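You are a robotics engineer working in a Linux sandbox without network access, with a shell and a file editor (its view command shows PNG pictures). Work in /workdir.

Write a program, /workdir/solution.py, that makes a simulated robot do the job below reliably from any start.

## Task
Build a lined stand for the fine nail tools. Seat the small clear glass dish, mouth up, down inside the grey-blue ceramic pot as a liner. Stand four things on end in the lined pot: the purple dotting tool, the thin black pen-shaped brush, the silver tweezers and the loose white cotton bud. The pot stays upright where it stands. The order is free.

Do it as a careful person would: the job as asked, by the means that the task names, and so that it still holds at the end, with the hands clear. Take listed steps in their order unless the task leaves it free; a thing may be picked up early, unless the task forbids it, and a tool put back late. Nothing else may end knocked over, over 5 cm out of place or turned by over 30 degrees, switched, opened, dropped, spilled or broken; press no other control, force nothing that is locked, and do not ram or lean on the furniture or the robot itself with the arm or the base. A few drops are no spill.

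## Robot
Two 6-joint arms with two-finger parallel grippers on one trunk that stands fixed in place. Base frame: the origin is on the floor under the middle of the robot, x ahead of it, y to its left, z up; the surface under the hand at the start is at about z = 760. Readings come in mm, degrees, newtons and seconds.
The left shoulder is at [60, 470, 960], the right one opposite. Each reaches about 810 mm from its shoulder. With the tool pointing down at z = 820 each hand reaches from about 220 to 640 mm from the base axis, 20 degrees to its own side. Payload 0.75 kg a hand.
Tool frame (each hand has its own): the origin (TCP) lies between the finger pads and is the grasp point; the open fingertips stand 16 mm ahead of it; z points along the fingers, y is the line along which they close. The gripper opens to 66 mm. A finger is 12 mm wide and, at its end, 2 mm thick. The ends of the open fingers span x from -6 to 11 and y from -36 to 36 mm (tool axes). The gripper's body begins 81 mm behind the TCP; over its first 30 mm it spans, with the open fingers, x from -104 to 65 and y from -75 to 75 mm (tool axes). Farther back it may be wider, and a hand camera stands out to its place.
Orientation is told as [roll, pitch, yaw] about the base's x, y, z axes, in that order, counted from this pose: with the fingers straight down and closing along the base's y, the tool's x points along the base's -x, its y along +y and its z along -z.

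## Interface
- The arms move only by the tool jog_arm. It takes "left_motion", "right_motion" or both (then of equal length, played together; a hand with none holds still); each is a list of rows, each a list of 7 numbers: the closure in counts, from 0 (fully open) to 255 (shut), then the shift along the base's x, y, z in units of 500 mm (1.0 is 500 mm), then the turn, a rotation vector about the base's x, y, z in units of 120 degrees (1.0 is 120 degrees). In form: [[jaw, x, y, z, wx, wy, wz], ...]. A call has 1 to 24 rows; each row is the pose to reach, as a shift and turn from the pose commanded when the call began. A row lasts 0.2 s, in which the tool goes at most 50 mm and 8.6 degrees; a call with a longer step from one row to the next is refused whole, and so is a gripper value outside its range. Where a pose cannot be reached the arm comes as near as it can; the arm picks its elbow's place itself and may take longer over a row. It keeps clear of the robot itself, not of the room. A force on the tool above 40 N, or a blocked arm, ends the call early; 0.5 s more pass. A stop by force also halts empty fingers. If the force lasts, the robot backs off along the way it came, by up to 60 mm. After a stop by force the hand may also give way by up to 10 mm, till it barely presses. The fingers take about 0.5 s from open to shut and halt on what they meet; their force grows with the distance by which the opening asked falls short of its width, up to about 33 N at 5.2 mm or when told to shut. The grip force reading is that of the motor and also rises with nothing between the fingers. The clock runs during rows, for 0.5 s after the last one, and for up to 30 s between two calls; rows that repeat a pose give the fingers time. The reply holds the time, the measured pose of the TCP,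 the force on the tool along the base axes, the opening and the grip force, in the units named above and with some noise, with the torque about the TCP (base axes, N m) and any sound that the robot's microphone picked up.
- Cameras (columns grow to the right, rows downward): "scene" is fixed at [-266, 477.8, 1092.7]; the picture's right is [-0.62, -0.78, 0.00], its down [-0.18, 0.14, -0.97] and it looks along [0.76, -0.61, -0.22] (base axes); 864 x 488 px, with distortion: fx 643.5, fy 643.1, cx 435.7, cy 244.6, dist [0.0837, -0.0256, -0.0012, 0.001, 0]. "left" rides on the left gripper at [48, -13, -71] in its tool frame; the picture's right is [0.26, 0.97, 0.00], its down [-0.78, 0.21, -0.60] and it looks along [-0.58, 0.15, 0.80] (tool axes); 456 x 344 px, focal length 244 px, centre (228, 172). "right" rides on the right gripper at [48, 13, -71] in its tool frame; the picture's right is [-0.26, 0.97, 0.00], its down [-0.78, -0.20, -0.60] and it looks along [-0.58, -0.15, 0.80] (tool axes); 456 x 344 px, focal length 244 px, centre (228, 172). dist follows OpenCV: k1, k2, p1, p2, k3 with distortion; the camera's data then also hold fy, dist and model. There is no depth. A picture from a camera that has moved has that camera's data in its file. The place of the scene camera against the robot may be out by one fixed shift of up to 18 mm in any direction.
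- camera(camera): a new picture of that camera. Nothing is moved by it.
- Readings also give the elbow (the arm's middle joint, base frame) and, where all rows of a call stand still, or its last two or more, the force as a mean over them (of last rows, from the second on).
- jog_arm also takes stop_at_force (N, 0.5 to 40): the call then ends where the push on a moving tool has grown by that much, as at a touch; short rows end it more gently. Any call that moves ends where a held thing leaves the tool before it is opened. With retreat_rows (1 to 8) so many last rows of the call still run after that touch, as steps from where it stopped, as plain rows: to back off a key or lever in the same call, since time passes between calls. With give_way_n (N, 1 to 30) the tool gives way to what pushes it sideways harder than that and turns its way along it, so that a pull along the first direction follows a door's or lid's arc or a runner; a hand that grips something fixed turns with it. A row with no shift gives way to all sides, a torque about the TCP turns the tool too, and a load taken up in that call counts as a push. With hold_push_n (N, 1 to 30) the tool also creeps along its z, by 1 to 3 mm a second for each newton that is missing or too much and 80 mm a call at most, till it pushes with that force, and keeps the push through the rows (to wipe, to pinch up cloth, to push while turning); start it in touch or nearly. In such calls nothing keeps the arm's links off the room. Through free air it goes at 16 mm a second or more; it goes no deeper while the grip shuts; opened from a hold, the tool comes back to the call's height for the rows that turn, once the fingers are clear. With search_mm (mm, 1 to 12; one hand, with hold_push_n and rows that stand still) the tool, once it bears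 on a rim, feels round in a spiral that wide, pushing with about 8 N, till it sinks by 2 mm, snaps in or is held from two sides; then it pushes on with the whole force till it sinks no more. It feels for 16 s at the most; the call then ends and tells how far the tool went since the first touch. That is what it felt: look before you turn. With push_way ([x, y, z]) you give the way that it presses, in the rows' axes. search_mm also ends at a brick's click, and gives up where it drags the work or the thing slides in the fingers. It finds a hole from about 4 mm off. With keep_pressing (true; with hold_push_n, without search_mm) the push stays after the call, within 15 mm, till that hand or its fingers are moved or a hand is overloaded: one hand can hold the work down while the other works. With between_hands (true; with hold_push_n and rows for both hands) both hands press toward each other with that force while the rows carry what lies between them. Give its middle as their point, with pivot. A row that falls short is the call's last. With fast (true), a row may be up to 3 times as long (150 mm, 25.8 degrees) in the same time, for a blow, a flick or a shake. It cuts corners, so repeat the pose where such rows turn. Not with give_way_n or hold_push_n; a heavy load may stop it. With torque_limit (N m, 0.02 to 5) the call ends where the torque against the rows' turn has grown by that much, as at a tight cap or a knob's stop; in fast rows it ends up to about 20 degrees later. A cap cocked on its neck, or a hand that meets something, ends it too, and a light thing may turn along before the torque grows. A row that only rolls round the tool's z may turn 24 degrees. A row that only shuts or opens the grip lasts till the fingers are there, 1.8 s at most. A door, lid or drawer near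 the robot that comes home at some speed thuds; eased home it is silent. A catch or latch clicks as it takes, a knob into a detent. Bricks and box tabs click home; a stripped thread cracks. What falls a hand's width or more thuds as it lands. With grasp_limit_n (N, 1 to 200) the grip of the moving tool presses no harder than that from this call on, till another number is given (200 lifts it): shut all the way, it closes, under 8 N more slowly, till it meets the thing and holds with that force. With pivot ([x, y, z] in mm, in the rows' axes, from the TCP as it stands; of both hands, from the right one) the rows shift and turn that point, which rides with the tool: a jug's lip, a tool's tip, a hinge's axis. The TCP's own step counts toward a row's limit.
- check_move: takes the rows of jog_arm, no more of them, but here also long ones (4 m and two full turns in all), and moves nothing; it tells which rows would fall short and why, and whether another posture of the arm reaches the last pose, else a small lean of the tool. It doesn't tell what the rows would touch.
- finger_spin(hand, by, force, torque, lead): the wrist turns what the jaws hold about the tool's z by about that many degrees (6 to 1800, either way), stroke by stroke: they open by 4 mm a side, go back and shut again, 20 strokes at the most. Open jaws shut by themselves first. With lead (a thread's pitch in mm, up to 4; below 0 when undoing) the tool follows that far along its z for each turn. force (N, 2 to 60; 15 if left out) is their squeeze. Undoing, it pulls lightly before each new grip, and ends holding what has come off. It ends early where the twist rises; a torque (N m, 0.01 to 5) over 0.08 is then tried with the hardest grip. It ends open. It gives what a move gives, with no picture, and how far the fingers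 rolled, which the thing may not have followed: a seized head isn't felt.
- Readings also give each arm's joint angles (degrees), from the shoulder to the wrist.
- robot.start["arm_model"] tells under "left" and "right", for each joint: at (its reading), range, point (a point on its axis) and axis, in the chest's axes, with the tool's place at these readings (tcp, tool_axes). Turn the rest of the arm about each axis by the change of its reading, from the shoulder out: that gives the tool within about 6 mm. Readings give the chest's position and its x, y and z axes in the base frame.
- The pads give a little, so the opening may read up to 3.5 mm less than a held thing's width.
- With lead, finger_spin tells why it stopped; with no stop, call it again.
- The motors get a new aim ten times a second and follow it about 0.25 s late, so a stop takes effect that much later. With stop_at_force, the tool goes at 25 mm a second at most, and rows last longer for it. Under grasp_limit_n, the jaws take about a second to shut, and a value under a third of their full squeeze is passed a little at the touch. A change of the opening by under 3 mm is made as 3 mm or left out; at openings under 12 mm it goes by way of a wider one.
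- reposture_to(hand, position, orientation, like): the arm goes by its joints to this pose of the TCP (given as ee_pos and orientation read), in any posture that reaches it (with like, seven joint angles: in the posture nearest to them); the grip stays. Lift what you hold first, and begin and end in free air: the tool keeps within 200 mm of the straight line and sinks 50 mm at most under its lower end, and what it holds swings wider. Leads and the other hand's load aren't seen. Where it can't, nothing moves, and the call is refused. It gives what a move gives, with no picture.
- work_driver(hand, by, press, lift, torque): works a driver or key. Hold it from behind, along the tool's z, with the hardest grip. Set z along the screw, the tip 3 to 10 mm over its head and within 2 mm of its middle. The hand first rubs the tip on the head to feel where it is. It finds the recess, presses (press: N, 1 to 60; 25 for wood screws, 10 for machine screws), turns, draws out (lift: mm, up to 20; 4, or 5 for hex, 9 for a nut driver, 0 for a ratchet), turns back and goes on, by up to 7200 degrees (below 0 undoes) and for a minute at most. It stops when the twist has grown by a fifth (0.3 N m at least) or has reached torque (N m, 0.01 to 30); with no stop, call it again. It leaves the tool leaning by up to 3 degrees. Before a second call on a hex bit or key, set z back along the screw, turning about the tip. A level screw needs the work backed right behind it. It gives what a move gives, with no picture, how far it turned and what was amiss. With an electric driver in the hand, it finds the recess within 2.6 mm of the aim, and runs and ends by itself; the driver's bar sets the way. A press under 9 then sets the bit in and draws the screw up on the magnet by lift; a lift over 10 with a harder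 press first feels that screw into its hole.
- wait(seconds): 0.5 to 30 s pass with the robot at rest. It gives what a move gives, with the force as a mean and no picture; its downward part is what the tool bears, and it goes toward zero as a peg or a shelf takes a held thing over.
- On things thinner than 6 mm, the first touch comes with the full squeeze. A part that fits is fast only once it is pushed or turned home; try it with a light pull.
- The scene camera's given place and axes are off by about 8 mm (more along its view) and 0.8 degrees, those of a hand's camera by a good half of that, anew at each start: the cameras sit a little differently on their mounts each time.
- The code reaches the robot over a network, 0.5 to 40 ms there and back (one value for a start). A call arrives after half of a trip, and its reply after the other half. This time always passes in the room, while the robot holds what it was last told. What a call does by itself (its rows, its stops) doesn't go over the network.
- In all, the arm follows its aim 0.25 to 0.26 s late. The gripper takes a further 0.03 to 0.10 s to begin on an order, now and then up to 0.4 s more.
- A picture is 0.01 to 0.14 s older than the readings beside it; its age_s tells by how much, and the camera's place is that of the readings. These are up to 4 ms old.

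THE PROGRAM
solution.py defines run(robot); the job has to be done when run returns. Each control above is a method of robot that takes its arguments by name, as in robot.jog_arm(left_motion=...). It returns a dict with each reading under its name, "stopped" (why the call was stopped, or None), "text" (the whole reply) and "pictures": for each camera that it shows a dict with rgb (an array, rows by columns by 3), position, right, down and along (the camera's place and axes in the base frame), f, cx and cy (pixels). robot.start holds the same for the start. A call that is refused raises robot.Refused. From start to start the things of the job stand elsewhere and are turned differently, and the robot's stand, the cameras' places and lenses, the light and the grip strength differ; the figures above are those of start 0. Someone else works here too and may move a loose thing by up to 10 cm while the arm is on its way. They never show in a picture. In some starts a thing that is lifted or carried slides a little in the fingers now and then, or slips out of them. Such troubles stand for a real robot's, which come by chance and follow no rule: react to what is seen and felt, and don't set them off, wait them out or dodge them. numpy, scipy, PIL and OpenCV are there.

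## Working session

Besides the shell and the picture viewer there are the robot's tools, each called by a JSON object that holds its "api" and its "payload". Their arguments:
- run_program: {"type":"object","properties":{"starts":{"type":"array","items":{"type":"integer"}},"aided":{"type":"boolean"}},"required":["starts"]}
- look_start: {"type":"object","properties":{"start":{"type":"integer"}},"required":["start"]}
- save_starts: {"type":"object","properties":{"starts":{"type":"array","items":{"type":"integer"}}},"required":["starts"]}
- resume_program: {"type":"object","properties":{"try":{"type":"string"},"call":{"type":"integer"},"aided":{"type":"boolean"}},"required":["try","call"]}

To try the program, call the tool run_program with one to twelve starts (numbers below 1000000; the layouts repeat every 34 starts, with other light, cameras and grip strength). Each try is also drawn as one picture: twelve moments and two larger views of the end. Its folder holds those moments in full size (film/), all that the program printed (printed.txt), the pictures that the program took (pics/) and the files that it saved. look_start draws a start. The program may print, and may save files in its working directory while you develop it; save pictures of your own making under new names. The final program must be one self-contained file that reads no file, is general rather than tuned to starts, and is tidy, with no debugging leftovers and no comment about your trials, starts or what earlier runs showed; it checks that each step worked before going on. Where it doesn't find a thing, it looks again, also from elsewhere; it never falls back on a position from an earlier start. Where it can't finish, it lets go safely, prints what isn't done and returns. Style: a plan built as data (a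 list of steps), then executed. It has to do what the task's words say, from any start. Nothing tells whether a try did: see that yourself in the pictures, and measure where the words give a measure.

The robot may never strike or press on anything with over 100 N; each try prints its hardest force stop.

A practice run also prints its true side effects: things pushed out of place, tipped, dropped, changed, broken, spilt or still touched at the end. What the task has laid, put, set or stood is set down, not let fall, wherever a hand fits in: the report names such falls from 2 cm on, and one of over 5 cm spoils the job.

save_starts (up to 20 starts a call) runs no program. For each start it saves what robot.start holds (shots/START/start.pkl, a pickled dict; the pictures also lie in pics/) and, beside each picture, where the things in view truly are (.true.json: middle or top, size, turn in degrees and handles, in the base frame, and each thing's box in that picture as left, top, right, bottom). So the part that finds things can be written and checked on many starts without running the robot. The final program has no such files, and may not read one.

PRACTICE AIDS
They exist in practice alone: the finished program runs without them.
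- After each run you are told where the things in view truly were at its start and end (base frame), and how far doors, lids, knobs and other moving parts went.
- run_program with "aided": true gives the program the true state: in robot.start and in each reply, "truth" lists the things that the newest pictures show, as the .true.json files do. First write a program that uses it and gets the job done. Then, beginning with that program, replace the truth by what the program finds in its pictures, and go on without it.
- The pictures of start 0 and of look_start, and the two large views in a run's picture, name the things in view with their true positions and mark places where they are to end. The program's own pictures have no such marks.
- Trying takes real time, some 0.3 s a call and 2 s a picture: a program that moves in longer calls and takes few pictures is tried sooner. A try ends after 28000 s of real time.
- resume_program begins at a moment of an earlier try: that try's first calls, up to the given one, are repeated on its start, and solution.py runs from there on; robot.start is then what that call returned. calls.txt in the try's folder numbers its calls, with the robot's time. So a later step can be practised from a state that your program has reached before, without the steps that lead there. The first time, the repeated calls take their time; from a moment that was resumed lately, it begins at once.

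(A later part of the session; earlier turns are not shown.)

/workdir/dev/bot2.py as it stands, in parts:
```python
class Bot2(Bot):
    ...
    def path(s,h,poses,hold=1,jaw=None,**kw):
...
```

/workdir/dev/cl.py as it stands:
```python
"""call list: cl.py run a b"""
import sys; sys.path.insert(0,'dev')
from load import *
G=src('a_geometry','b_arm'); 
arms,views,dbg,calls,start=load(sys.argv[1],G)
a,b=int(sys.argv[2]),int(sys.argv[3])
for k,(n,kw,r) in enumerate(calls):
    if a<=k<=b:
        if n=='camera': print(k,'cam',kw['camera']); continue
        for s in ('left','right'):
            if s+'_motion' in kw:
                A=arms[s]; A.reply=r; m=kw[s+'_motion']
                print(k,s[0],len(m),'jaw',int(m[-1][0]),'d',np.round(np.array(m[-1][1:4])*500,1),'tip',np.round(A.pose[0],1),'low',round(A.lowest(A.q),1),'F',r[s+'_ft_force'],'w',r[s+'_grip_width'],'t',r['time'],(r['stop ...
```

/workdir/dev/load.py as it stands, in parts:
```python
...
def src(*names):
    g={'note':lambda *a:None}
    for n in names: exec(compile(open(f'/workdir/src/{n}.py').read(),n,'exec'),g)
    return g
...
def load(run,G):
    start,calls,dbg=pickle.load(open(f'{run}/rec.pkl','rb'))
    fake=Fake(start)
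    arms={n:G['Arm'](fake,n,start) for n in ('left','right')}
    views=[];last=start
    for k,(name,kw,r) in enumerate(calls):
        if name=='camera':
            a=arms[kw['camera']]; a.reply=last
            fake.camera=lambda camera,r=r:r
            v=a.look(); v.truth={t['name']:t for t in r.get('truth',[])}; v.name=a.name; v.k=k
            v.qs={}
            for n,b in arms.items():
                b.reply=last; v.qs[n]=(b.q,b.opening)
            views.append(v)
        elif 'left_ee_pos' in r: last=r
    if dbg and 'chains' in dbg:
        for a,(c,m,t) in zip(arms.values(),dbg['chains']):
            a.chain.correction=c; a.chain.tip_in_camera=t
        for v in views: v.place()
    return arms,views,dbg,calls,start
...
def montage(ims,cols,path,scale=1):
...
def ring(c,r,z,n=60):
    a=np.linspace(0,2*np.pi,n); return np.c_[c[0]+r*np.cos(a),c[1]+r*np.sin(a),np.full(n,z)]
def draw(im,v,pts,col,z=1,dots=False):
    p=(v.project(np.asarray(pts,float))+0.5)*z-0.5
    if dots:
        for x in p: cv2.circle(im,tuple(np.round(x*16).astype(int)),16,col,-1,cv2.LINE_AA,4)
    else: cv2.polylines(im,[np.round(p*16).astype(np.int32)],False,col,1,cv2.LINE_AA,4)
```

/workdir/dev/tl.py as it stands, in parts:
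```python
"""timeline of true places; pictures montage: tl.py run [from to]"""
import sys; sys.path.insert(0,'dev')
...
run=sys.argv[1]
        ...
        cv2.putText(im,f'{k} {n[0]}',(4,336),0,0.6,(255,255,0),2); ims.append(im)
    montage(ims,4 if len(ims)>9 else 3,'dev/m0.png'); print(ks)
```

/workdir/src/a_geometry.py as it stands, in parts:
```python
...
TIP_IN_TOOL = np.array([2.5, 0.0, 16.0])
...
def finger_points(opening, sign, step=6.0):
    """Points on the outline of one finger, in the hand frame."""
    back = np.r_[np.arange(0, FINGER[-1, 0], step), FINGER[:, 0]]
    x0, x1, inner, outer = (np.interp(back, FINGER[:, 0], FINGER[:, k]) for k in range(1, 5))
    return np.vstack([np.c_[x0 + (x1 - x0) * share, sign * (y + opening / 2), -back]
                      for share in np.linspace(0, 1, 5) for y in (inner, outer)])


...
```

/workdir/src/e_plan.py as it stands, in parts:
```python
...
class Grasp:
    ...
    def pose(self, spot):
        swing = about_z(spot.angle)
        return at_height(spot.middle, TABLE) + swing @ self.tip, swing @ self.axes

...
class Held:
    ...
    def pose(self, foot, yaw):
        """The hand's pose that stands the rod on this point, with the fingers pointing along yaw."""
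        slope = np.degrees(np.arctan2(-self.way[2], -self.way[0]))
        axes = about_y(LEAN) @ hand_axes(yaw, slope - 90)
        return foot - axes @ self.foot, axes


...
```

{"api": "run_program", "payload": {"starts": [16,17,18,20,21,22,23,24], "aided": true}}

```text
start 16: the program ran to its end; ended at 426 s after 257 calls; force stops 0; side effects: none; picture: runs/013_start16/film.png
truly, at the start (base frame, mm): glass dish middle [460.0, -57.0, 774.0], turned 150.0 degrees; tool pot middle [502.0, 63.0, 795.0], turned -127.0 degrees; dotting tool middle [433.0, 107.0, 764.0], turned -90.0 degrees; clean-up brush middle [390.0, 117.0, 764.0], turned -90.0 degrees; decal tweezers middle [333.0, -118.0, 765.0], turned -63.0 degrees; cotton bud middle [390.0, -40.0, 762.0], turned 0.0 degrees; tweezers arm middle [335.0, -110.0, 764.0], turned to -0.0 degrees (shut 0.0, open 4.0); practice nail on the grey stand middle [583.0, 165.0, 778.0], turned -78.0 degrees; practice nail on the white stand middle [590.0, 220.0, 778.0], turned -95.0 degrees; practice nail on the pink stand middle [600.0, 305.0, 777.0], turned -86.0 degrees; practice nail on the black stand middle [650.0, 225.0, 778.0], turned -104.0 degrees; polish brush cap middle [691.0, 35.0, 770.0], turned 32.0 degrees; silver stamping polish middle [605.0, -115.0, 785.0], turned -80.0 degrees; penguin stamping plate middle [689.0, 62.0, 762.0], turned 126.0 degrees; practice nail on the yellow stand middle [605.0, 365.0, 777.0], turned -68.0 degrees; jelly stamper head middle [720.0, 215.0, 813.0], slid to -0.0 (shut 0.0, open 4.0)
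truly, at the end (base frame, mm): tool pot middle [503.0, 63.0, 795.0], turned -128.0 degrees; dotting tool middle [518.0, 62.0, 832.0], turned 3.0 degrees; clean-up brush middle [525.0, 52.0, 834.0], turned 45.0 degrees; decal tweezers middle [524.0, 63.0, 825.0], turned 2.0 degrees; cotton bud middle [522.0, 59.0, 809.0], turned -44.0 degrees; polish brush cap middle [620.0, -330.0, 798.0], turned -59.0 degrees; practice nail on the yellow stand middle [605.0, 365.0, 777.0], turned -68.0 degrees; practice nail on the pink stand middle [600.0, 305.0, 777.0], turned -86.0 degrees; gel polish bottle middle [620.0, -330.0, 783.0], turned -59.0 degrees; white stamping polish middle [615.0, -265.0, 783.0], turned -101.0 degrees; practice nail on the white stand middle [590.0, 220.0, 778.0], turned -95.0 degrees
truly, parts that move: tweezers arm turns from 0 (shut) to 4 (open) degrees: -0 at the start, -0 to 4.2 on the way, -0 at the end; jelly stamper head slides from 0 (shut) to 4 (open) mm: -0 at the start, -0 to -0 on the way, -0 at the end; sticky roll turns from 0 (shut) to 360 (open) degrees: -0 at the start, -0 to -0 on the way, -0 at the end; dispenser lid turns from 0 (shut) to 125 (open) degrees: 0 at the start, 0 to 0 on the way, 0 at the end
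Done: the lined pot holds all four things.

start 17: the program ran to its end; ended at 445 s after 264 calls; force stops 0; side effects: none; picture: runs/013_start17/film.png
truly, at the start (base frame, mm): glass dish middle [480.0, 8.0, 774.0], turned 98.0 degrees; tool pot middle [461.0, 91.0, 795.0], turned 118.0 degrees; dotting tool middle [383.0, 157.0, 764.0], turned -90.0 degrees; clean-up brush middle [340.0, 168.0, 764.0], turned -90.0 degrees; decal tweezers middle [359.0, -203.0, 765.0], turned -20.0 degrees; cotton bud middle [340.0, 10.0, 762.0], turned 0.0 degrees; tweezers arm middle [355.0, -196.0, 764.0], turned to -0.0 degrees (shut 0.0, open 4.0); polish brush cap middle [555.0, -155.0, 798.0], turned -115.0 degrees; silver stamping polish middle [555.0, -65.0, 785.0], turned -80.0 degrees; polish brush cap middle [565.0, -215.0, 798.0], turned -101.0 degrees; blue stamping polish middle [555.0, -155.0, 783.0], turned -115.0 degrees; practice nail on the grey stand middle [533.0, 215.0, 778.0], turned -78.0 degrees; practice nail on the white stand middle [540.0, 270.0, 778.0], turned -95.0 degrees; white stamping polish middle [565.0, -215.0, 783.0], turned -101.0 degrees; polish brush cap middle [625.0, -160.0, 798.0], turned -87.0 degrees; polish brush cap middle [570.0, -280.0, 798.0], turned -59.0 degrees
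truly, at the end (base frame, mm): tool pot middle [461.0, 91.0, 795.0], turned 118.0 degrees; dotting tool middle [476.0, 88.0, 832.0], turned 6.0 degrees; clean-up brush middle [483.0, 84.0, 830.0], turned -5.0 degrees; decal tweezers middle [482.0, 92.0, 824.0], turned 9.0 degrees; polish brush cap middle [570.0, -280.0, 798.0], turned -59.0 degrees; practice nail on the pink stand middle [550.0, 355.0, 777.0], turned -86.0 degrees; practice nail on the white stand middle [540.0, 270.0, 778.0], turned -95.0 degrees; polish brush cap middle [565.0, -215.0, 798.0], turned -101.0 degrees; gel polish bottle middle [570.0, -280.0, 783.0], turned -59.0 degrees; practice nail on the grey stand middle [533.0, 215.0, 778.0], turned -78.0 degrees; white stamping polish middle [565.0, -215.0, 783.0], turned -101.0 degrees; tweezers arm middle [479.0, 96.0, 818.0], turned to -0.0 degrees (shut 0.0, open 4.0); polish brush cap middle [555.0, -155.0, 798.0], turned -115.0 degrees; practice nail on the black stand middle [600.0, 275.0, 778.0], turned -104.0 degrees; polish brush cap middle [635.0, -220.0, 798.0], turned -73.0 degrees
truly, parts that move: tweezers arm turns from 0 (shut) to 4 (open) degrees: -0 at the start, -0 to 4.2 on the way, -0 at the end; jelly stamper head slides from 0 (shut) to 4 (open) mm: -0 at the start, -0 to -0 on the way, -0 at the end
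Done: the lined pot holds all four things.

start 18: the program ran to its end; ended at 452 s after 269 calls; force stops 0; side effects: none; picture: runs/013_start18/film.png
truly, at the start (base frame, mm): glass dish middle [437.0, -119.0, 774.0], turned 161.0 degrees; tool pot middle [464.0, 5.0, 795.0], turned 19.0 degrees; dotting tool middle [383.0, 157.0, 764.0], turned -90.0 degrees; clean-up brush middle [340.0, 168.0, 764.0], turned -90.0 degrees; decal tweezers middle [328.0, -55.0, 765.0], turned -5.0 degrees; cotton bud middle [340.0, 10.0, 762.0], turned 0.0 degrees; tweezers arm middle [323.0, -50.0, 764.0], turned to -0.0 degrees (shut 0.0, open 4.0); polish brush cap middle [555.0, -155.0, 798.0], turned -115.0 degrees; silver stamping polish middle [555.0, -65.0, 785.0], turned -80.0 degrees; polish brush cap middle [565.0, -215.0, 798.0], turned -101.0 degrees; blue stamping polish middle [555.0, -155.0, 783.0], turned -115.0 degrees; white stamping polish middle [565.0, -215.0, 783.0], turned -101.0 degrees; polish brush cap middle [625.0, -160.0, 798.0], turned -87.0 degrees; polish brush cap middle [570.0, -280.0, 798.0], turned -59.0 degrees; polish brush cap middle [635.0, -220.0, 798.0], turned -73.0 degrees; black stamping polish middle [625.0, -160.0, 783.0], turned -87.0 degrees
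truly, at the end (base frame, mm): tool pot middle [464.0, 4.0, 795.0], turned 19.0 degrees; dotting tool middle [477.0, 6.0, 832.0], turned 13.0 degrees; clean-up brush middle [486.0, -5.0, 833.0], turned 1.0 degrees; decal tweezers middle [483.0, 4.0, 822.0], turned -18.0 degrees; cotton bud middle [478.0, 2.0, 810.0], turned 124.0 degrees; polish brush cap middle [570.0, -280.0, 798.0], turned -59.0 degrees; practice nail on the yellow stand middle [555.0, 415.0, 777.0], turned -68.0 degrees; practice nail on the pink stand middle [550.0, 355.0, 777.0], turned -86.0 degrees; gel polish bottle middle [570.0, -280.0, 783.0], turned -59.0 degrees; practice nail on the white stand middle [540.0, 270.0, 778.0], turned -95.0 degrees; practice nail on the grey stand middle [533.0, 215.0, 778.0], turned -78.0 degrees; polish brush cap middle [555.0, -155.0, 798.0], turned -115.0 degrees; practice nail on the green stand middle [610.0, 355.0, 777.0], turned -77.0 degrees; practice nail on the purple stand middle [622.0, 418.0, 777.0], turned -98.0 degrees; practice nail on the black stand middle [600.0, 275.0, 778.0], turned -104.0 degrees; blue stamping polish middle [555.0, -155.0, 783.0], turned -115.0 degrees
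truly, parts that move: tweezers arm turns from 0 (shut) to 4 (open) degrees: -0 at the start, -0 to 4.2 on the way, -0 at the end; jelly stamper head slides from 0 (shut) to 4 (open) mm: -0 at the start, -0 to -0 on the way, -0 at the end; dispenser lid turns from 0 (shut) to 125 (open) degrees: 0 at the start, 0 to 0 on the way, 0 at the end; mixer power key slides from 0 (shut) to 2 (open) mm: -0 at the start, -0 to -0 on the way, -0 at the end
Done: the lined pot holds all four things.

start 20: the program ran to its end; ended at 413 s after 255 calls; force stops 0; side effects: none; picture: runs/013_start20/film.png
truly, at the start (base frame, mm): glass dish middle [450.0, -94.0, 774.0], turned -136.0 degrees; tool pot middle [501.0, 3.0, 795.0], turned 23.0 degrees; dotting tool middle [433.0, 57.0, 764.0], turned -90.0 degrees; clean-up brush middle [390.0, 68.0, 764.0], turned -90.0 degrees; decal tweezers middle [346.0, -137.0, 765.0], turned 130.0 degrees; cotton bud middle [390.0, -90.0, 762.0], turned 0.0 degrees; tweezers arm middle [346.0, -145.0, 764.0], turned to -0.0 degrees (shut 0.0, open 4.0); polish brush cap middle [605.0, -255.0, 798.0], turned -115.0 degrees; polish brush cap middle [615.0, -315.0, 798.0], turned -101.0 degrees; blue stamping polish middle [605.0, -255.0, 783.0], turned -115.0 degrees; silver stamping polish middle [605.0, -165.0, 785.0], turned -80.0 degrees; practice nail on the grey stand middle [583.0, 115.0, 778.0], turned -78.0 degrees; white stamping polish middle [615.0, -315.0, 783.0], turned -101.0 degrees; practice nail on the white stand middle [590.0, 170.0, 778.0], turned -95.0 degrees; polish brush cap middle [620.0, -380.0, 798.0], turned -59.0 degrees; polish brush cap middle [675.0, -260.0, 798.0], turned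 -87.0 degrees
truly, at the end (base frame, mm): tool pot middle [501.0, 3.0, 795.0], turned 23.0 degrees; dotting tool middle [523.0, 11.0, 830.0], turned -65.0 degrees; clean-up brush middle [508.0, -16.0, 831.0], turned -4.0 degrees; decal tweezers middle [517.0, -10.0, 820.0], turned -67.0 degrees; polish brush cap middle [620.0, -380.0, 798.0], turned -59.0 degrees; polish brush cap middle [615.0, -315.0, 798.0], turned -101.0 degrees; polish brush cap middle [605.0, -255.0, 798.0], turned -115.0 degrees; gel polish bottle middle [620.0, -380.0, 783.0], turned -59.0 degrees; white stamping polish middle [615.0, -315.0, 783.0], turned -101.0 degrees; blue stamping polish middle [605.0, -255.0, 783.0], turned -115.0 degrees; polish brush cap middle [685.0, -320.0, 798.0], turned -73.0 degrees
truly, parts that move: tweezers arm turns from 0 (shut) to 4 (open) degrees: -0 at the start, -0 to 4.2 on the way, -0 at the end; jelly stamper head slides from 0 (shut) to 4 (open) mm: -0 at the start, -0 to -0 on the way, -0 at the end
Done: the lined pot holds all four things.

start 21: the program ran to its end; ended at 436 s after 258 calls; force stops 0; side effects: none; picture: runs/013_start21/film.png
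truly, at the start (base frame, mm): glass dish middle [458.0, -15.0, 774.0], turned -11.0 degrees; tool pot middle [488.0, 72.0, 795.0], turned -176.0 degrees; dotting tool middle [433.0, 107.0, 764.0], turned -90.0 degrees; clean-up brush middle [390.0, 118.0, 764.0], turned -90.0 degrees; decal tweezers middle [407.0, -147.0, 765.0], turned -1.0 degrees; cotton bud middle [390.0, -40.0, 762.0], turned 0.0 degrees; tweezers arm middle [401.0, -142.0, 764.0], turned to -0.0 degrees (shut 0.0, open 4.0); polish brush cap middle [605.0, -205.0, 798.0], turned -115.0 degrees; polish brush cap middle [615.0, -265.0, 798.0], turned -101.0 degrees; silver stamping polish middle [605.0, -115.0, 785.0], turned -80.0 degrees; blue stamping polish middle [605.0, -205.0, 783.0], turned -115.0 degrees; practice nail on the grey stand middle [583.0, 165.0, 778.0], turned -78.0 degrees; practice nail on the white stand middle [590.0, 220.0, 778.0], turned -95.0 degrees; white stamping polish middle [615.0, -265.0, 783.0], turned -101.0 degrees; polish brush cap middle [620.0, -330.0, 798.0], turned -59.0 degrees; polish brush cap middle [675.0, -210.0, 798.0], turned -87.0 degrees
truly, at the end (base frame, mm): tool pot middle [488.0, 72.0, 795.0], turned -176.0 degrees; dotting tool middle [503.0, 70.0, 831.0], turned 15.0 degrees; clean-up brush middle [509.0, 66.0, 829.0], turned 6.0 degrees; cotton bud middle [505.0, 62.0, 808.0], turned -49.0 degrees; polish brush cap middle [620.0, -330.0, 798.0], turned -59.0 degrees; polish brush cap middle [615.0, -265.0, 798.0], turned -101.0 degrees; gel polish bottle middle [620.0, -330.0, 783.0], turned -59.0 degrees; practice nail on the pink stand middle [600.0, 305.0, 777.0], turned -86.0 degrees; polish brush cap middle [605.0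, -205.0, 798.0], turned -115.0 degrees; white stamping polish middle [615.0, -265.0, 783.0], turned -101.0 degrees; practice nail on the white stand middle [590.0, 220.0, 778.0], turned -95.0 degrees
truly, parts that move: tweezers arm turns from 0 (shut) to 4 (open) degrees: -0 at the start, -0 to 4.2 on the way, -0 at the end; jelly stamper head slides from 0 (shut) to 4 (open) mm: -0 at the start, -0 to -0 on the way, -0 at the end; sticky roll turns from 0 (shut) to 360 (open) degrees: -0 at the start, -0 to -0 on the way, -0 at the end
Done: the lined pot holds all four things.

start 22: the program ran to its end; ended at 452 s after 264 calls; force stops 1, the hardest at 40 N; side effects: none; picture: runs/013_start22/film.png
truly, at the start (base frame, mm): glass dish middle [446.0, -42.0, 774.0], turned -18.0 degrees; tool pot middle [493.0, 105.0, 795.0], turned 87.0 degrees; dotting tool middle [433.0, 107.0, 764.0], turned -90.0 degrees; clean-up brush middle [390.0, 117.0, 764.0], turned -90.0 degrees; decal tweezers middle [359.0, -127.0, 765.0], turned -132.0 degrees; cotton bud middle [390.0, -40.0, 762.0], turned 0.0 degrees; tweezers arm middle [367.0, -126.0, 764.0], turned to -0.0 degrees (shut 0.0, open 4.0); polish brush cap middle [605.0, -205.0, 798.0], turned -115.0 degrees; polish brush cap middle [615.0, -265.0, 798.0], turned -101.0 degrees; blue stamping polish middle [605.0, -205.0, 783.0], turned -115.0 degrees; silver stamping polish middle [605.0, -115.0, 785.0], turned -80.0 degrees; polish brush cap middle [620.0, -330.0, 798.0], turned -59.0 degrees; white stamping polish middle [615.0, -265.0, 783.0], turned -101.0 degrees; polish brush cap middle [675.0, -210.0, 798.0], turned -87.0 degrees; gel polish bottle middle [620.0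, -330.0, 783.0], turned -59.0 degrees; polish brush cap middle [685.0, -270.0, 798.0], turned -73.0 degrees
truly, at the end (base frame, mm): glass dish middle [440.0, -105.0, 774.0], turned -25.0 degrees; tool pot middle [507.0, 102.0, 795.0], turned 108.0 degrees; dotting tool middle [433.0, 107.0, 764.0], turned -90.0 degrees; clean-up brush middle [390.0, 117.0, 764.0], turned -90.0 degrees; decal tweezers middle [359.0, -127.0, 765.0], turned -132.0 degrees; cotton bud middle [390.0, -40.0, 762.0], turned 0.0 degrees; practice nail on the yellow stand middle [605.0, 365.0, 777.0], turned -68.0 degrees; polish brush cap middle [620.0, -330.0, 798.0], turned -59.0 degrees; tweezers arm middle [367.0, -126.0, 764.0], turned to -0.0 degrees (shut 0.0, open 4.0); practice nail on the pink stand middle [600.0, 305.0, 777.0], turned -86.0 degrees; polish brush cap middle [615.0, -265.0, 798.0], turned -101.0 degrees; gel polish bottle middle [620.0, -330.0, 783.0], turned -59.0 degrees; practice nail on the white stand middle [590.0, 220.0, 778.0], turned -95.0 degrees; polish brush cap middle [605.0, -205.0, 798.0], turned -115.0 degrees; white stamping polish middle [615.0, -265.0, 783.0], turned -101.0 degrees
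truly, parts that move: tweezers arm turns from 0 (shut) to 4 (open) degrees: -0 at the start, -0 to -0 on the way, -0 at the end; jelly stamper head slides from 0 (shut) to 4 (open) mm: -0 at the start, -0 to -0 on the way, -0 at the end; sticky roll turns from 0 (shut) to 360 (open) degrees: -0 at the start, -0 to -0 on the way, -0 at the end; dispenser lid turns from 0 (shut) to 125 (open) degrees: 0 at the start, 0 to 0 on the way, 0 at the end
Trouble: the glass dish could not be made out
Trouble: the glass dish could not be made out
Trouble: the glass dish could not be made out
Trouble: the left arm was stopped: stopped in row 3 (left hand): the force on the tool passed its limit at 40 N (the readings are from after the stop); the commanded pose is now the measured one
Trouble: the glass dish could not be made out
Not done: seat the glass dish in the pot; stand the cotton bud in the pot; stand the tweezers in the pot; stand the brush in the pot; stand the dotting tool in the pot

start 23: the program ran to its end; ended at 365 s after 215 calls; force stops 1, the hardest at 49 N; side effects: dappen dish tipped; picture: runs/013_start23/film.png
truly, at the start (base frame, mm): glass dish middle [464.0, -49.0, 774.0], turned 106.0 degrees; tool pot middle [503.0, 53.0, 795.0], turned 103.0 degrees; dotting tool middle [433.0, 107.0, 764.0], turned -90.0 degrees; clean-up brush middle [390.0, 117.0, 764.0], turned -90.0 degrees; decal tweezers middle [534.0, -236.0, 765.0], turned -63.0 degrees; cotton bud middle [390.0, -40.0, 762.0], turned 0.0 degrees; tweezers arm middle [536.0, -228.0, 764.0], turned to -0.0 degrees (shut 0.0, open 4.0); practice nail on the grey stand middle [583.0, 165.0, 778.0], turned -78.0 degrees; polish brush cap middle [605.0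, -205.0, 798.0], turned -115.0 degrees; practice nail on the white stand middle [590.0, 220.0, 778.0], turned -95.0 degrees; silver stamping polish middle [605.0, -115.0, 785.0], turned -80.0 degrees; polish brush cap middle [615.0, -265.0, 798.0], turned -101.0 degrees; blue stamping polish middle [605.0, -205.0, 783.0], turned -115.0 degrees; white stamping polish middle [615.0, -265.0, 783.0], turned -101.0 degrees; polish brush cap middle [620.0, -330.0, 798.0], turned -59.0 degrees; practice nail on the pink stand middle [600.0, 305.0, 777.0], turned -86.0 degrees
truly, at the end (base frame, mm): glass dish middle [497.0, -53.0, 778.0], turned 80.0 degrees; tool pot middle [520.0, 35.0, 795.0], turned 103.0 degrees; dotting tool middle [433.0, 107.0, 764.0], turned -90.0 degrees; clean-up brush middle [390.0, 117.0, 764.0], turned -90.0 degrees; decal tweezers middle [534.0, -236.0, 765.0], turned -63.0 degrees; cotton bud middle [390.0, -40.0, 762.0], turned 0.0 degrees; polish brush cap middle [620.0, -330.0, 798.0], turned -59.0 degrees; tweezers arm middle [536.0, -228.0, 764.0], turned to -0.0 degrees (shut 0.0, open 4.0); polish brush cap middle [615.0, -265.0, 798.0], turned -101.0 degrees; practice nail on the yellow stand middle [605.0, 365.0, 777.0], turned -68.0 degrees; practice nail on the pink stand middle [600.0, 305.0, 777.0], turned -86.0 degrees; gel polish bottle middle [620.0, -330.0, 783.0], turned -59.0 degrees; polish brush cap middle [605.0, -205.0, 798.0], turned -115.0 degrees; white stamping polish middle [615.0, -265.0, 783.0], turned -101.0 degrees; practice nail on the white stand middle [590.0, 220.0, 778.0], turned -95.0 degrees
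truly, parts that move: tweezers arm turns from 0 (shut) to 4 (open) degrees: -0 at the start, -0 to -0 on the way, -0 at the end; jelly stamper head slides from 0 (shut) to 4 (open) mm: -0 at the start, -0 to -0 on the way, -0 at the end; sticky roll turns from 0 (shut) to 360 (open) degrees: -0 at the start, -0 to -0 on the way, -0 at the end
Trouble: the fingers did not close on the glass dish as they should
Trouble: the fingers did not close on the glass dish as they should
Trouble: the glass dish could not be made out
Trouble: the left arm was stopped: stopped in row 5 (left hand): the force on the tool passed its limit at 49 N (the readings are from after the stop); the commanded pose is now the measured one
Trouble: the glass dish could not be made out
Not done: seat the glass dish in the pot; stand the cotton bud in the pot; stand the tweezers in the pot; stand the brush in the pot; stand the dotting tool in the pot

start 24: the program ran to its end; ended at 450 s after 263 calls; force stops 0; side effects: none; picture: runs/013_start24/film.png
truly, at the start (base frame, mm): glass dish middle [306.0, -52.0, 774.0], turned 91.0 degrees; tool pot middle [433.0, 113.0, 795.0], turned 3.0 degrees; dotting tool middle [383.0, 157.0, 764.0], turned -90.0 degrees; clean-up brush middle [340.0, 168.0, 764.0], turned -90.0 degrees; decal tweezers middle [429.0, -99.0, 765.0], turned -76.0 degrees; cotton bud middle [340.0, 10.0, 762.0], turned 0.0 degrees; tweezers arm middle [432.0, -92.0, 764.0], turned to -0.0 degrees (shut 0.0, open 4.0); polish brush cap middle [555.0, -155.0, 798.0], turned -115.0 degrees; polish brush cap middle [565.0, -215.0, 798.0], turned -101.0 degrees; silver stamping polish middle [555.0, -65.0, 785.0], turned -80.0 degrees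; blue stamping polish middle [555.0, -155.0, 783.0], turned -115.0 degrees; white stamping polish middle [565.0, -215.0, 783.0], turned -101.0 degrees; polish brush cap middle [570.0, -280.0, 798.0], turned -59.0 degrees; polish brush cap middle [625.0, -160.0, 798.0], turned -87.0 degrees; practice nail on the grey stand middle [533.0, 215.0, 778.0], turned -78.0 degrees; polish brush cap middle [635.0, -220.0, 798.0], turned -73.0 degrees
truly, at the end (base frame, mm): tool pot middle [433.0, 113.0, 795.0], turned 3.0 degrees; dotting tool middle [447.0, 114.0, 830.0], turned -7.0 degrees; clean-up brush middle [454.0, 107.0, 828.0], turned -9.0 degrees; polish brush cap middle [570.0, -280.0, 798.0], turned -59.0 degrees; practice nail on the yellow stand middle [555.0, 415.0, 777.0], turned -68.0 degrees; practice nail on the pink stand middle [550.0, 355.0, 777.0], turned -86.0 degrees; practice nail on the white stand middle [540.0, 270.0, 778.0], turned -95.0 degrees; polish brush cap middle [565.0, -215.0, 798.0], turned -101.0 degrees; gel polish bottle middle [570.0, -280.0, 783.0], turned -59.0 degrees; tweezers arm middle [448.0, 119.0, 818.0], turned to -0.0 degrees (shut 0.0, open 4.0); practice nail on the grey stand middle [533.0, 215.0, 778.0], turned -78.0 degrees; white stamping polish middle [565.0, -215.0, 783.0], turned -101.0 degrees; polish brush cap middle [555.0, -155.0, 798.0], turned -115.0 degrees; practice nail on the green stand middle [610.0, 355.0, 777.0], turned -77.0 degrees; practice nail on the purple stand middle [622.0, 418.0, 777.0], turned -98.0 degrees; practice nail on the black stand middle [600.0, 275.0, 778.0], turned -104.0 degrees
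truly, parts that move: tweezers arm turns from 0 (shut) to 4 (open) degrees: -0 at the start, -0 to 4.2 on the way, -0 at the end; jelly stamper head slides from 0 (shut) to 4 (open) mm: -0 at the start, -0 to -0 on the way, -0 at the end
Done: the lined pot holds all four things.
```

```bash
cd /workdir; python dev/sm.py runs/013* | cut -c1-230
```

```text
013_start16 sv .53,.44,.94,.85,.84,.83 
  #62 gla L11 s0.41/1 d0.3,1.2,F6 g4.3 p1/0.34 pi0,1,1,1/0.20 in1.1,-0.4@-24 li0.50,0.52,0° 
  #104 cot L0 s0.83/0 d1.7,0.5,F6 g1.6 p1/0.35 h1/-2°/34 in0.5,-0.2@787 st10 
  #141 twe R0 s0.80/3 d1.1,0.4,F5 g0.8 p1/0.38 h5/4°/48 in1.4,0.2@780 st18 
  #179 bru L0 s0.81/1 d4.0,1.4,F5 g7.0 p1/0.30 h2/-2°/65 in0.7,-0.1@780 st30 
  #218 dot L0 s0.94/1 d1.6,0.5,F6 g7.0 p1/0.34 h2/0°/70 in1.0,-0.3@780 st11
  END pot1 gl4,780/0 co19,809/163 de21,825/67 cl25,834/164 do15,832/158
013_start17 sv .54,.41,.94,.86,.81,.79 
  #62 gla L2 s0.59/0 d3.2,-5.4,F-4 g3.8 p1/0.39 pi0,0,1,-3/0.41 in1.0,0.9@-26 li0.57,0.67,0° 
  #107 cot L0 s0.80/0 d1.2,-0.3,F5 g1.5 p2/0.35 h1/0°/33 in1.1,1.1@786 st8 
  #144 twe R0 s0.82/2 d1.3,0.5,F6 g1.0 p1/0.34 h3/0°/51 in1.2,1.4@780 st16 
  #183 bru L0 s0.83/1 d1.3,-0.3,F6 g6.8 p1/0.28 h1/2°/62 in2.1,1.7@780 st23 
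  #224 dot L0 s0.94/1 d0.7,-0.5,F7 g6.9 p1/0.31 h1/0°/71 in2.0,-0.1@780 st14
  END pot0 gl4,780/0 co18,808/160 de21,824/66 cl23,830/153 do15,832/157
013_start18 sv .54,.51,.94,.86,.79,.79 
  #62 gla R0 s0.53/0 d1.6,1.0,F4 g3.8 p1/0.35 pi0,0,1,0/0.37 in1.2,-2.5@-28 li0.49,0.60,0° 
  #101 cot R0 s0.77/1 GONE 
  #112 cot R0 s0.55/73 
  #116 cot R1 s0.75/2 d1.0,0.1,F6 g1.9 p0/0.36 h1/2°/48 in1.0,-0.7@786 st10 
  #152 twe R0 s0.70/2 d0.3,0.2,F7 g1.1 p0/0.35 h3/-2°/57 in1.4,1.9@780 st11 
  #189 bru L1 s0.81/0 d0.4,0.4,F4 g6.9 p1/0.26 h4/0°/70 in0.7,0.9@780 st23 
  #228 dot L0 s0.94/1 d1.4,0.3,F4 g6.9 p2/0.30 h4/0°/71 in1.6,-2.2@780 st11
  END pot1 gl0,780/0 co14,810/31 de19,822/63 cl24,833/160 do13,832/157
013_start20 sv .53,.49,.94,.88,.85,.77 
  #62 gla R0 s0.52/0 d1.6,-0.2,F5 g3.9 p1/0.36 pi-6,1,-1,2/0.28 in0.9,-0.1@-24 li0.48,0.54,0° 
  #101 cot R0 s0.83/1 d1.4,0.4,F5 g0.9 p0/0.29 h3/-2°/30 in0.7,-0.1@789 st8 
  #139 twe R4 s0.69/4 d0.8,0.7,F7 g1.2 p0/0.32 h3/-3°/45 in0.3,1.1@780 st18 
  #176 bru L0 s0.83/0 d2.0,1.0,F3 g6.9 p1/0.31 h3/3°/51 in0.8,3.1@780 st28 
  #215 dot L0 s0.94/1 d2.4,0.6,F5 g6.9 p1/0.34 h2/0°/68 in0.5,-3.2@780 st13
  END pot0 gl4,780/0 co14,807/28 de21,820/101 cl20,831/155 do23,830/153
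013_start21 sv .54,.47,.94,.84,.84,.81 
  #62 gla L2 s0.62/0 d1.7,-0.7,F4 g3.6 p0/0.37 pi0,-2,1,2/0.42 in0.9,0.6@-26 li0.56,0.62,0° 
  #104 cot L0 s0.83/1 d0.2,0.3,F6 g1.4 p1/0.36 h1/0°/25 in2.0,0.6@786 st7 
  #141 twe R1 s0.78/3 d0.9,0.7,F6 g1.1 p0/0.36 h1/3°/38 in0.4,2.5@780 st18 
  #179 bru L0 s0.81/1 d2.3,0.8,F4 g6.8 p1/0.30 h2/-2°/66 in0.6,0.5@780 st25 
  #219 dot L0 s0.93/0 d0.8,0.3,F5 g6.8 p2/0.33 h3/2°/69 in0.6,0.5@780 st18
  END pot0 gl4,780/0 co20,808/163 de18,822/60 cl22,829/150 do15,831/155
013_start22 sv .57,.48,.94,.87,.78,.75 
  #62 gla L8 s0.29/141 
  #67 gla L32 s0.41/9 
  #71 gla L32 s0.50/33 
  #74 gla L32 s0.38/10 
  #77 gla L32 s0.52/3 GONE 
  #84 gla L32 s0.39/28 
  #88 gla L32 s0.35/8 
  #91 gla L32 s0.33/6 GONE <<Trouble: the glass dish could not be made out>> 
  #100 gla L32 s0.40/42 
  #105 gla L32 s0.51/9 
  #109 gla L32 s0.62/6 GONE 
  #117 gla L32 s0.35/8 GONE 
  #125 gla L32 s0.40/31 
  #129 gla L32 s0.51/34 
  #132 gla L32 s0.35/4 GONE 
  #140 gla L32 s0.43/7 GONE <<Trouble: the glass dish could not be made out>> 
  #151 gla L32 s0.57/8 GONE 
  #161 gla L32 s0.48/4 GONE 
  #170 gla L32 s0.42/86 
  #174 gla L0 s0.42/67 
  #178 gla L32 s0.46/34 
  #182 gla L33 s0.35/21 
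  #185 gla L25 s0.54/32 
  #189 gla L32 s0.57/6 GONE <<Trouble: the glass dish could not be made out>> 
  #198 gla L32 s0.38/20 
  #203 gla L32 s0.41/84 
  #206 gla L0 s0.30/45 
  #209 gla L2 s0.49/65 
  #213 gla L32 s0.53/5 <<Trouble: the left arm was stopped: stopped in row 3 (left hand): the force on the tool pas>> 
  #227 gla L32 s0.35/5 GONE 
  #236 gla L32 s0.32/93 
  #240 gla L0 s0.33/68 
  #243 gla L32 s0.39/10 
  #246 gla L32 s0.30/52 
  #249 gla L12 s0.32/8 
  #252 gla L19 s0.44/43 
  #255 gla L32 s0.45/6 GONE <<Trouble: the glass dish could not be made out>> <<Not done: seat the glass dish in the pot; stand the cotton bud in the pot; stand the tweez>>
  END pot14 gl218,774/0 co184,762/90 de273,765/2 cl118,764/90 do74,764/90
013_start23 sv .54,.47,.94,.86,.85,.68 
  #62 gla L10 s0.67/0 d2.7,6.2,F18 g0.0 <<Trouble: the fingers did not close on the glass dish as they should>> 
  #81 gla L10 s0.61/29 
  #86 gla L13 s0.30/1 d4.3,8.3,F18 g0.0 <<Trouble: the fingers did not close on the glass dish as they should>> 
  #104 gla L13 s0.38/161 
  #109 gla L0 s0.42/85 
  #113 gla L0 s0.51/41 
  #118 gla L32 s0.48/8 GONE 
  #125 gla L32 s0.43/9 
  #129 gla L32 s0.44/2 GONE 
  #136 gla L32 s0.50/8 GONE 
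  #144 gla L32 s0.44/6 GONE <<Trouble: the glass dish could not be made out>> 
  #154 gla L32 s0.43/4 GONE 
  #163 gla L32 s0.36/5 GONE 
  #171 gla L32 s0.41/7 <<Trouble: the left arm was stopped: stopped in row 5 (left hand): the force on the tool pas>> 
  #183 gla L32 s0.62/34 
  #188 gla L37 s0.60/5 GONE 
  #195 gla L35 s0.36/142 
  #199 gla L0 s0.32/69 
  #202 gla L0 s0.38/57 
  #205 gla L33 s0.53/19 
  #208 gla L35 s0.37/108 
  #211 gla L0 s0.30/57 <<Trouble: the glass dish could not be made out>> <<Not done: seat the glass dish in the pot; stand the cotton bud in the pot; stand the tweez>>
  END pot25 gl91,778/82 co150,762/90 de271,765/2 cl154,764/90 do113,764/90
013_start24 sv .53,.47,.94,.86,.81,.81 
  #62 gla L0 s0.50/1 d1.3,-0.7,F3 g3.7 p1/0.38 pi0,0,0,-1/0.46 in0.5,1.3@-26 li0.56,0.67,0° 
  #104 cot L0 s0.74/0 d2.1,-1.2,F5 g1.0 p1/0.36 h2/-3°/27 in0.2,1.5@789 st8 
  #142 twe R0 s0.82/1 d1.9,0.3,F4 g1.0 p1/0.29 h3/2°/52 in0.5,-0.1@780 st11 
  #182 bru L0 s0.81/1 d0.8,-0.9,F7 g6.9 p1/0.35 h3/0°/66 in0.4,0.2@780 st18 
  #223 dot L0 s0.94/0 d2.1,-0.9,F6 g6.9 p2/0.37 h6/3°/70 in0.8,0.7@780 st19
  END pot0 gl4,780/0 co18,808/160 de20,823/62 cl22,828/148 do14,830/152
```

```bash
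cd /workdir; python dev/tl.py runs/013_start22 | head -2;  python dev/tl.py runs/013_start23 | head -2; grep -E "plan" runs/013_start23/log.txt | head -3;  python dev/cl.py runs/013_start23 62 79 | cut -c1-120; python - <<'EOF'
import sys; sys.path.insert(0,'dev')
from load import *
ims=[]
for run,ks in(('runs/013_start22',(66,70,73)),('runs/013_start23',(65,69,77,85,89,93,108))):
    start,calls,dbg=pickle.load(open(f'{run}/rec.pkl','rb'))
    print([(k,np.round(m['middle'][:2]).tolist()) for kind,k,m in dbg['marks']][:8])
    cs=[k for k,c in enumerate(calls) if c[0]=='camera' and k>62][:(3 if '22' in run else 6)]
    for k in cs:
        n=calls[k][1]['camera']; im=np.array(calls[k][2]['pictures'][n]['rgb'])
        im=np.clip(im*(200/np.percentile(im,85)),0,255).astype(np.uint8)
        cv2.putText(im,f'{run[-2:]} {k} {n[0]}',(4,336),0,0.6,(255,255,0),2); ims.append(im)
montage(ims,3,'dev/m0.png')
EOF
```

```text
tool pot 3:493,105,795/0 83:496,102,795/0 87:506,92,795/0 97:510,88,795/0 120:507,91,795/0 160:502,95,798/8 165:505,92,795/0 169:504,98,799/10 173:505,93,795/0 195:507,100,799/11 202:507,101,795/0 220:507,103,796/2
glass dish 3:446,-42,774/0 66:440,-105,774/0
tool pot 3:503,53,795/0 124:505,51,795/0 143:507,49,795/0 162:509,46,795/0 170:511,44,795/0 178:513,42,795/0 187:517,37,795/0 194:520,35,795/0
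glass dish 3:464,-49,774/0 77:493,-52,774/0 100:487,-59,779/82 108:497,-53,778/82
#62 plan glass dish left 10.17 True [-17.6, 4.7, 19.0] [0.17, -0.14, -0.98] 16.00
#81 plan glass dish left 10.28 True [-17.6, 4.7, 19.0] [0.17, -0.14, -0.98] 16.00
#86 plan glass dish left 13.19 True [-17.6, -4.7, 19.0] [0.34, -0.14, -0.93] 16.00
62 r 17 jaw 0 d [-103.8 -161.2   85.8] tip [ 297.1 -410.1 1026.1] low 1025.6 F [11.6, 4.2, 5.1] w 65.9 t 122.5 
63 l 20 jaw 0 d [ 164.6 -392.7 -135.2] tip [464.8  13.3 887.1] low 882.6 F [-16.4, 18.3, -2.6] w 65.9 t 127.3 
64 l 6 jaw 0 d [-24.9 -65.6 -49.8] tip [445.6 -50.6 837.3] low 835.1 F [-9.1, 12.9, 1.1] w 65.9 t 129.0 
65 l 1 jaw 0 d [0. 0. 0.] tip [445.5 -50.6 837.2] low 835.0 F [-5.8, 7.8, 2.1] w 65.9 t 129.7 
66 cam left
67 l 3 jaw 193 d [0. 0. 0.] tip [445.4 -50.6 837. ] low 835.3 F [-10.1, 14.2, -0.5] w 15.6 t 131.3 
68 l 11 jaw 193 d [  2.2  10.7 -33.7] tip [442.7 -43.1 809. ] low 806.8 F [1.1, -2.3, 4.6] w 15.6 t 134.0 
69 l 1 jaw 193 d [0. 0. 0.] tip [442.6 -43.  808.7] low 806.5 F [1.2, -1.7, 4.4] w 15.6 t 134.7 
70 cam left
71 l 4 jaw 193 d [ 4.2 -1.8 -9.5] tip [444.8 -46.1 798.6] low 796.2 F [2.6, -3.8, 5.3] w 15.6 t 136.0 
72 l 4 jaw 193 d [ -1.1   1.5 -11.3] tip [443.7 -44.4 787.9] low 785.6 F [2.3, -3.1, 4.4] w 15.6 t 137.3 
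73 l 3 jaw 193 d [ -2.1   2.7 -12.6] tip [443.9 -44.5 785.7] low 783.5 F [-17.1, 21.3, 10.6] w 15.2 t 138.5 
74 l 2 jaw 193 d [-0.6  0.9 -6.6] tip [445.1 -45.5 785.1] low 782.9 F [10.3, -14.2, 16.8] w 14.8 t 139.4 
75 l 2 jaw 193 d [-1.6  2.1 -6. ] tip [445.2 -45.8 785.2] low 782.9 F [11.7, -15.7, 18.3] w 15.2 t 140.3 
76 l 3 jaw 255 d [0. 0. 0.] tip [441.6 -38.2 761.8] low 760.8 F [1.2, 0.1, 3.8] w 0.0 t 141.6 
77 cam left
78 l 3 jaw 224 d [0. 0. 0.] tip [440.1 -36.7 759.3] low 757.9 F [-16.7, 21.2, 3.5] w 7.8 t 142.9 
79 l 20 jaw 224 d [-27.3 341.8 265.7] tip [ 404.6  301.2 1018.4] low 1018.1 F [13.6, -7.4, 3.1] w 8.2 t 147.5 
[(66, [446.0, -41.0]), (70, [495.0, 91.0]), (73, [487.0, 88.0]), (76, [477.0, 119.0]), (79, [472.0, 111.0]), (83, [474.0, 113.0]), (87, [474.0, 113.0]), (90, [487.0, 88.0])]
[(66, [461.0, -48.0]), (70, [461.0, -48.0]), (85, [461.0, -48.0]), (88, [491.0, -52.0]), (93, [491.0, -51.0]), (108, [491.0, -51.0]), (112, [369.0, 53.0]), (117, [451.0, 76.0])]
```

View /workdir/dev/m0.png

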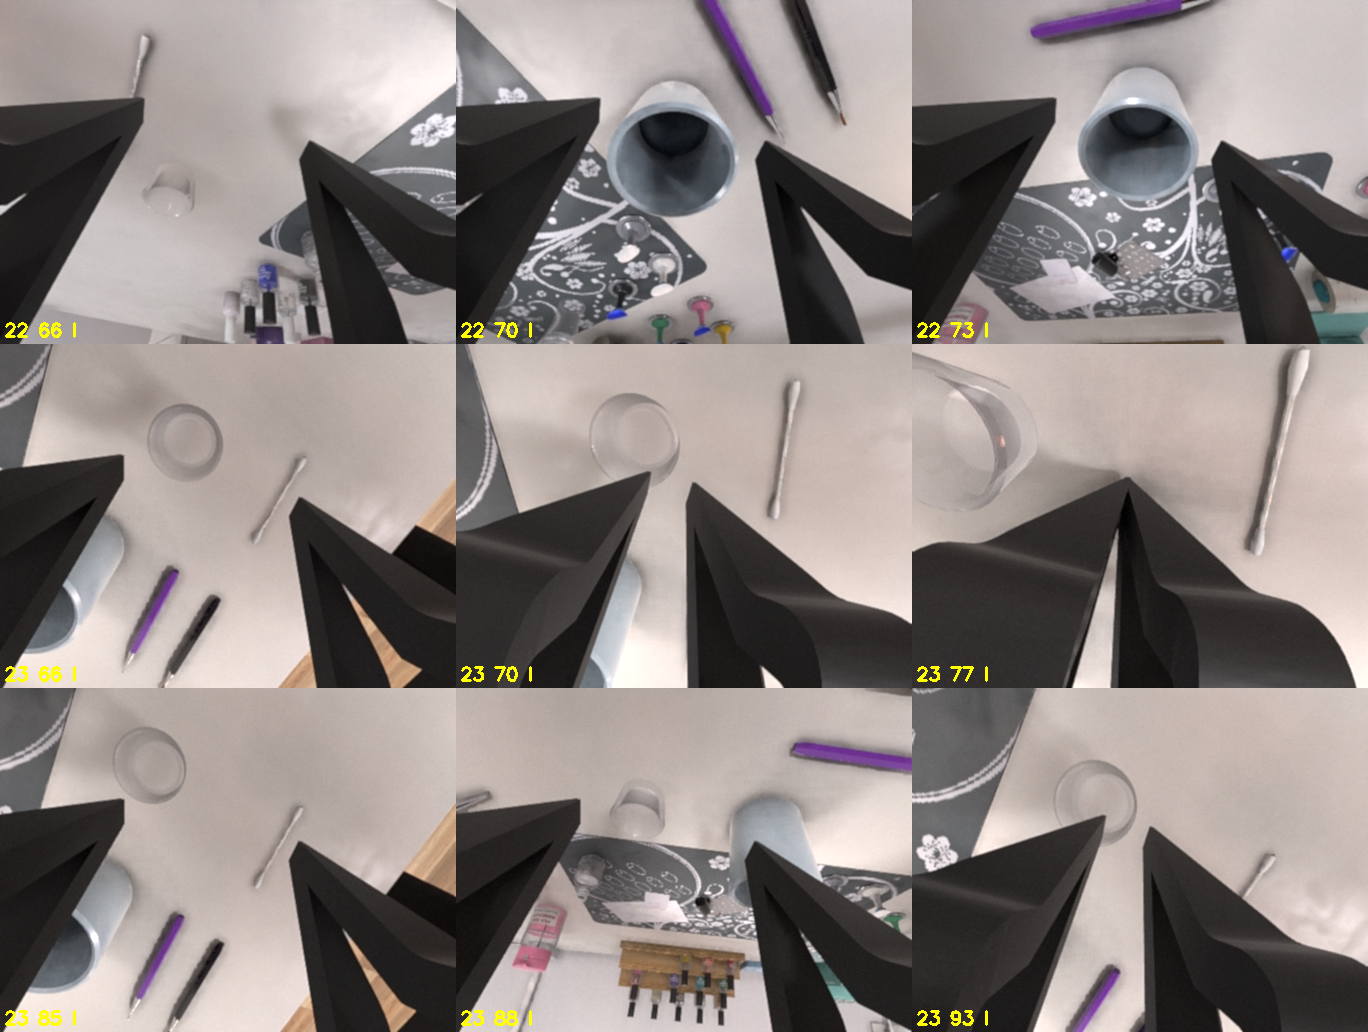

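```bash
cd /workdir; cat > /tmp/t.py <<'EOF'
import sys,glob; sys.path.insert(0,'dev')
from load import *
G=src('a_geometry','b_arm','c_calib','d_find','e_plan'); globals().update({k:v for k,v in G.items() if k[0]!='_'})
for run in sorted(glob.glob('runs/013*')+glob.glob('runs/012*')):
    start,calls,dbg=pickle.load(open(f'{run}/rec.pkl','rb'))
    print(run[9:],*[np.round(m[0]+m[1]@t-TIP_IN_TOOL,1) for c,m,t in dbg['chains']],'mount corr',*[np.round(c[12:15],1) for c,m,t in dbg['chains']])
arms,views,dbg,calls,start=load('runs/013_start23',G); ims=[]
for k in (66,70,77):
    v=[v for v in views if v.k==k][0]; im=cv2.resize(np.clip(v.rgb*(200/np.percentile(v.rgb,85)),0,255).astype(np.uint8),None,fx=2,fy=2,interpolation=cv2.INTER_CUBIC)
    tip,ax=v.chain.pose(v.q)
    for s in(1,-1): draw(im,v,tip+finger_points(v.opening,s)@ax.T,(0,255,0),2,True)
    draw(im,v,ring([461,-48],21,788),(255,0,0),2);draw(im,v,ring([461,-48],17,760),(0,0,255),2)
    ims.append(im[50:500,200:680])
montage(ims,3,'dev/m0.png')
EOF
python /tmp/t.py
```

```text
start10 [-3.2  2.4  3.6] [-2.   0.7 -0.3] mount corr [ 4.5 -2.5 -5. ] [ 3.5 -1.8 -0.4]
start11 [ 0.4 -1.1  3.4] [-3.7 -4.4 -1. ] mount corr [ 1.7  1.4 -4.8] [3.6 4.3 1.1]
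start13 [ 2.2 -4.1 -2.5] [ 3.4  0.1 -7.9] mount corr [-2.   4.8  1.4] [-2.  -0.4  7.5]
start14 [ 0.9  2.6 -1.8] [ 3.  -2.8 -1.6] mount corr [-0.1 -1.5  1.8] [-2.5  2.8  0.5]
start15 [ 3.6 -0.5 -0.8] [-10.   -0.2  11.2] mount corr [-3.9 -1.  -0.5] [ 10.   -0.3 -11.6]
start4 [ 2.2 -0.  -1. ] [ 2.3  3.  -3.7] mount corr [0.7 0.7 1. ] [-1.1 -3.   3.6]
start5 [-1.   0.2 -6.8] [-6.5 -1.5  9.6] mount corr [1.9 0.1 6.4] [  7.3   2.6 -10.1]
start9 [-0.6 -1.4  1.4] [  6.6   0.1 -10.5] mount corr [ 2.   0.7 -1.8] [-6.3  0.1  9.6]
start16 [ 0.7 -3.8 -3.3] [ 1.8 -2.7  0.1] mount corr [-0.7  2.2  2.3] [-1.8  3.1 -1.3]
start17 [-1.8  1.2  5.7] [ 5.9  3.9 -3.8] mount corr [ 1.8 -1.8 -6.6] [-5.4 -3.6  2.6]
start18 [ 9.4 -1.  -8.3] [ 3.9 -0.  -0.6] mount corr [-8.7  1.6  8.2] [-3.6  0.6  0.3]
start20 [-4.6  5.2  3.2] [-3.4  7.3  3.7] mount corr [ 6.1 -3.7 -3.4] [ 4.2 -6.6 -3.9]
start21 [0.2 0.3 2.1] [2.5 5.9 1.7] mount corr [ 0.5 -0.6 -4. ] [-2.  -5.7 -1.8]
start22 [ 0.7 -0.5 -0.2] [ 2.7  4.9 -3.3] mount corr [-0.2  1.8 -0.4] [-1.6 -4.2  2.8]
start23 [ 4.2 -9.3 -2.1] [  3.1   0.8 -11.2] mount corr [3.  5.6 6.5] [-2.2 -1.1 11. ]
start24 [ 1.5  1.2 -8.1] [ 1.1  1.9 -5.6] mount corr [-1.9 -0.4  7. ] [-0.4 -1.3  5.1]
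```

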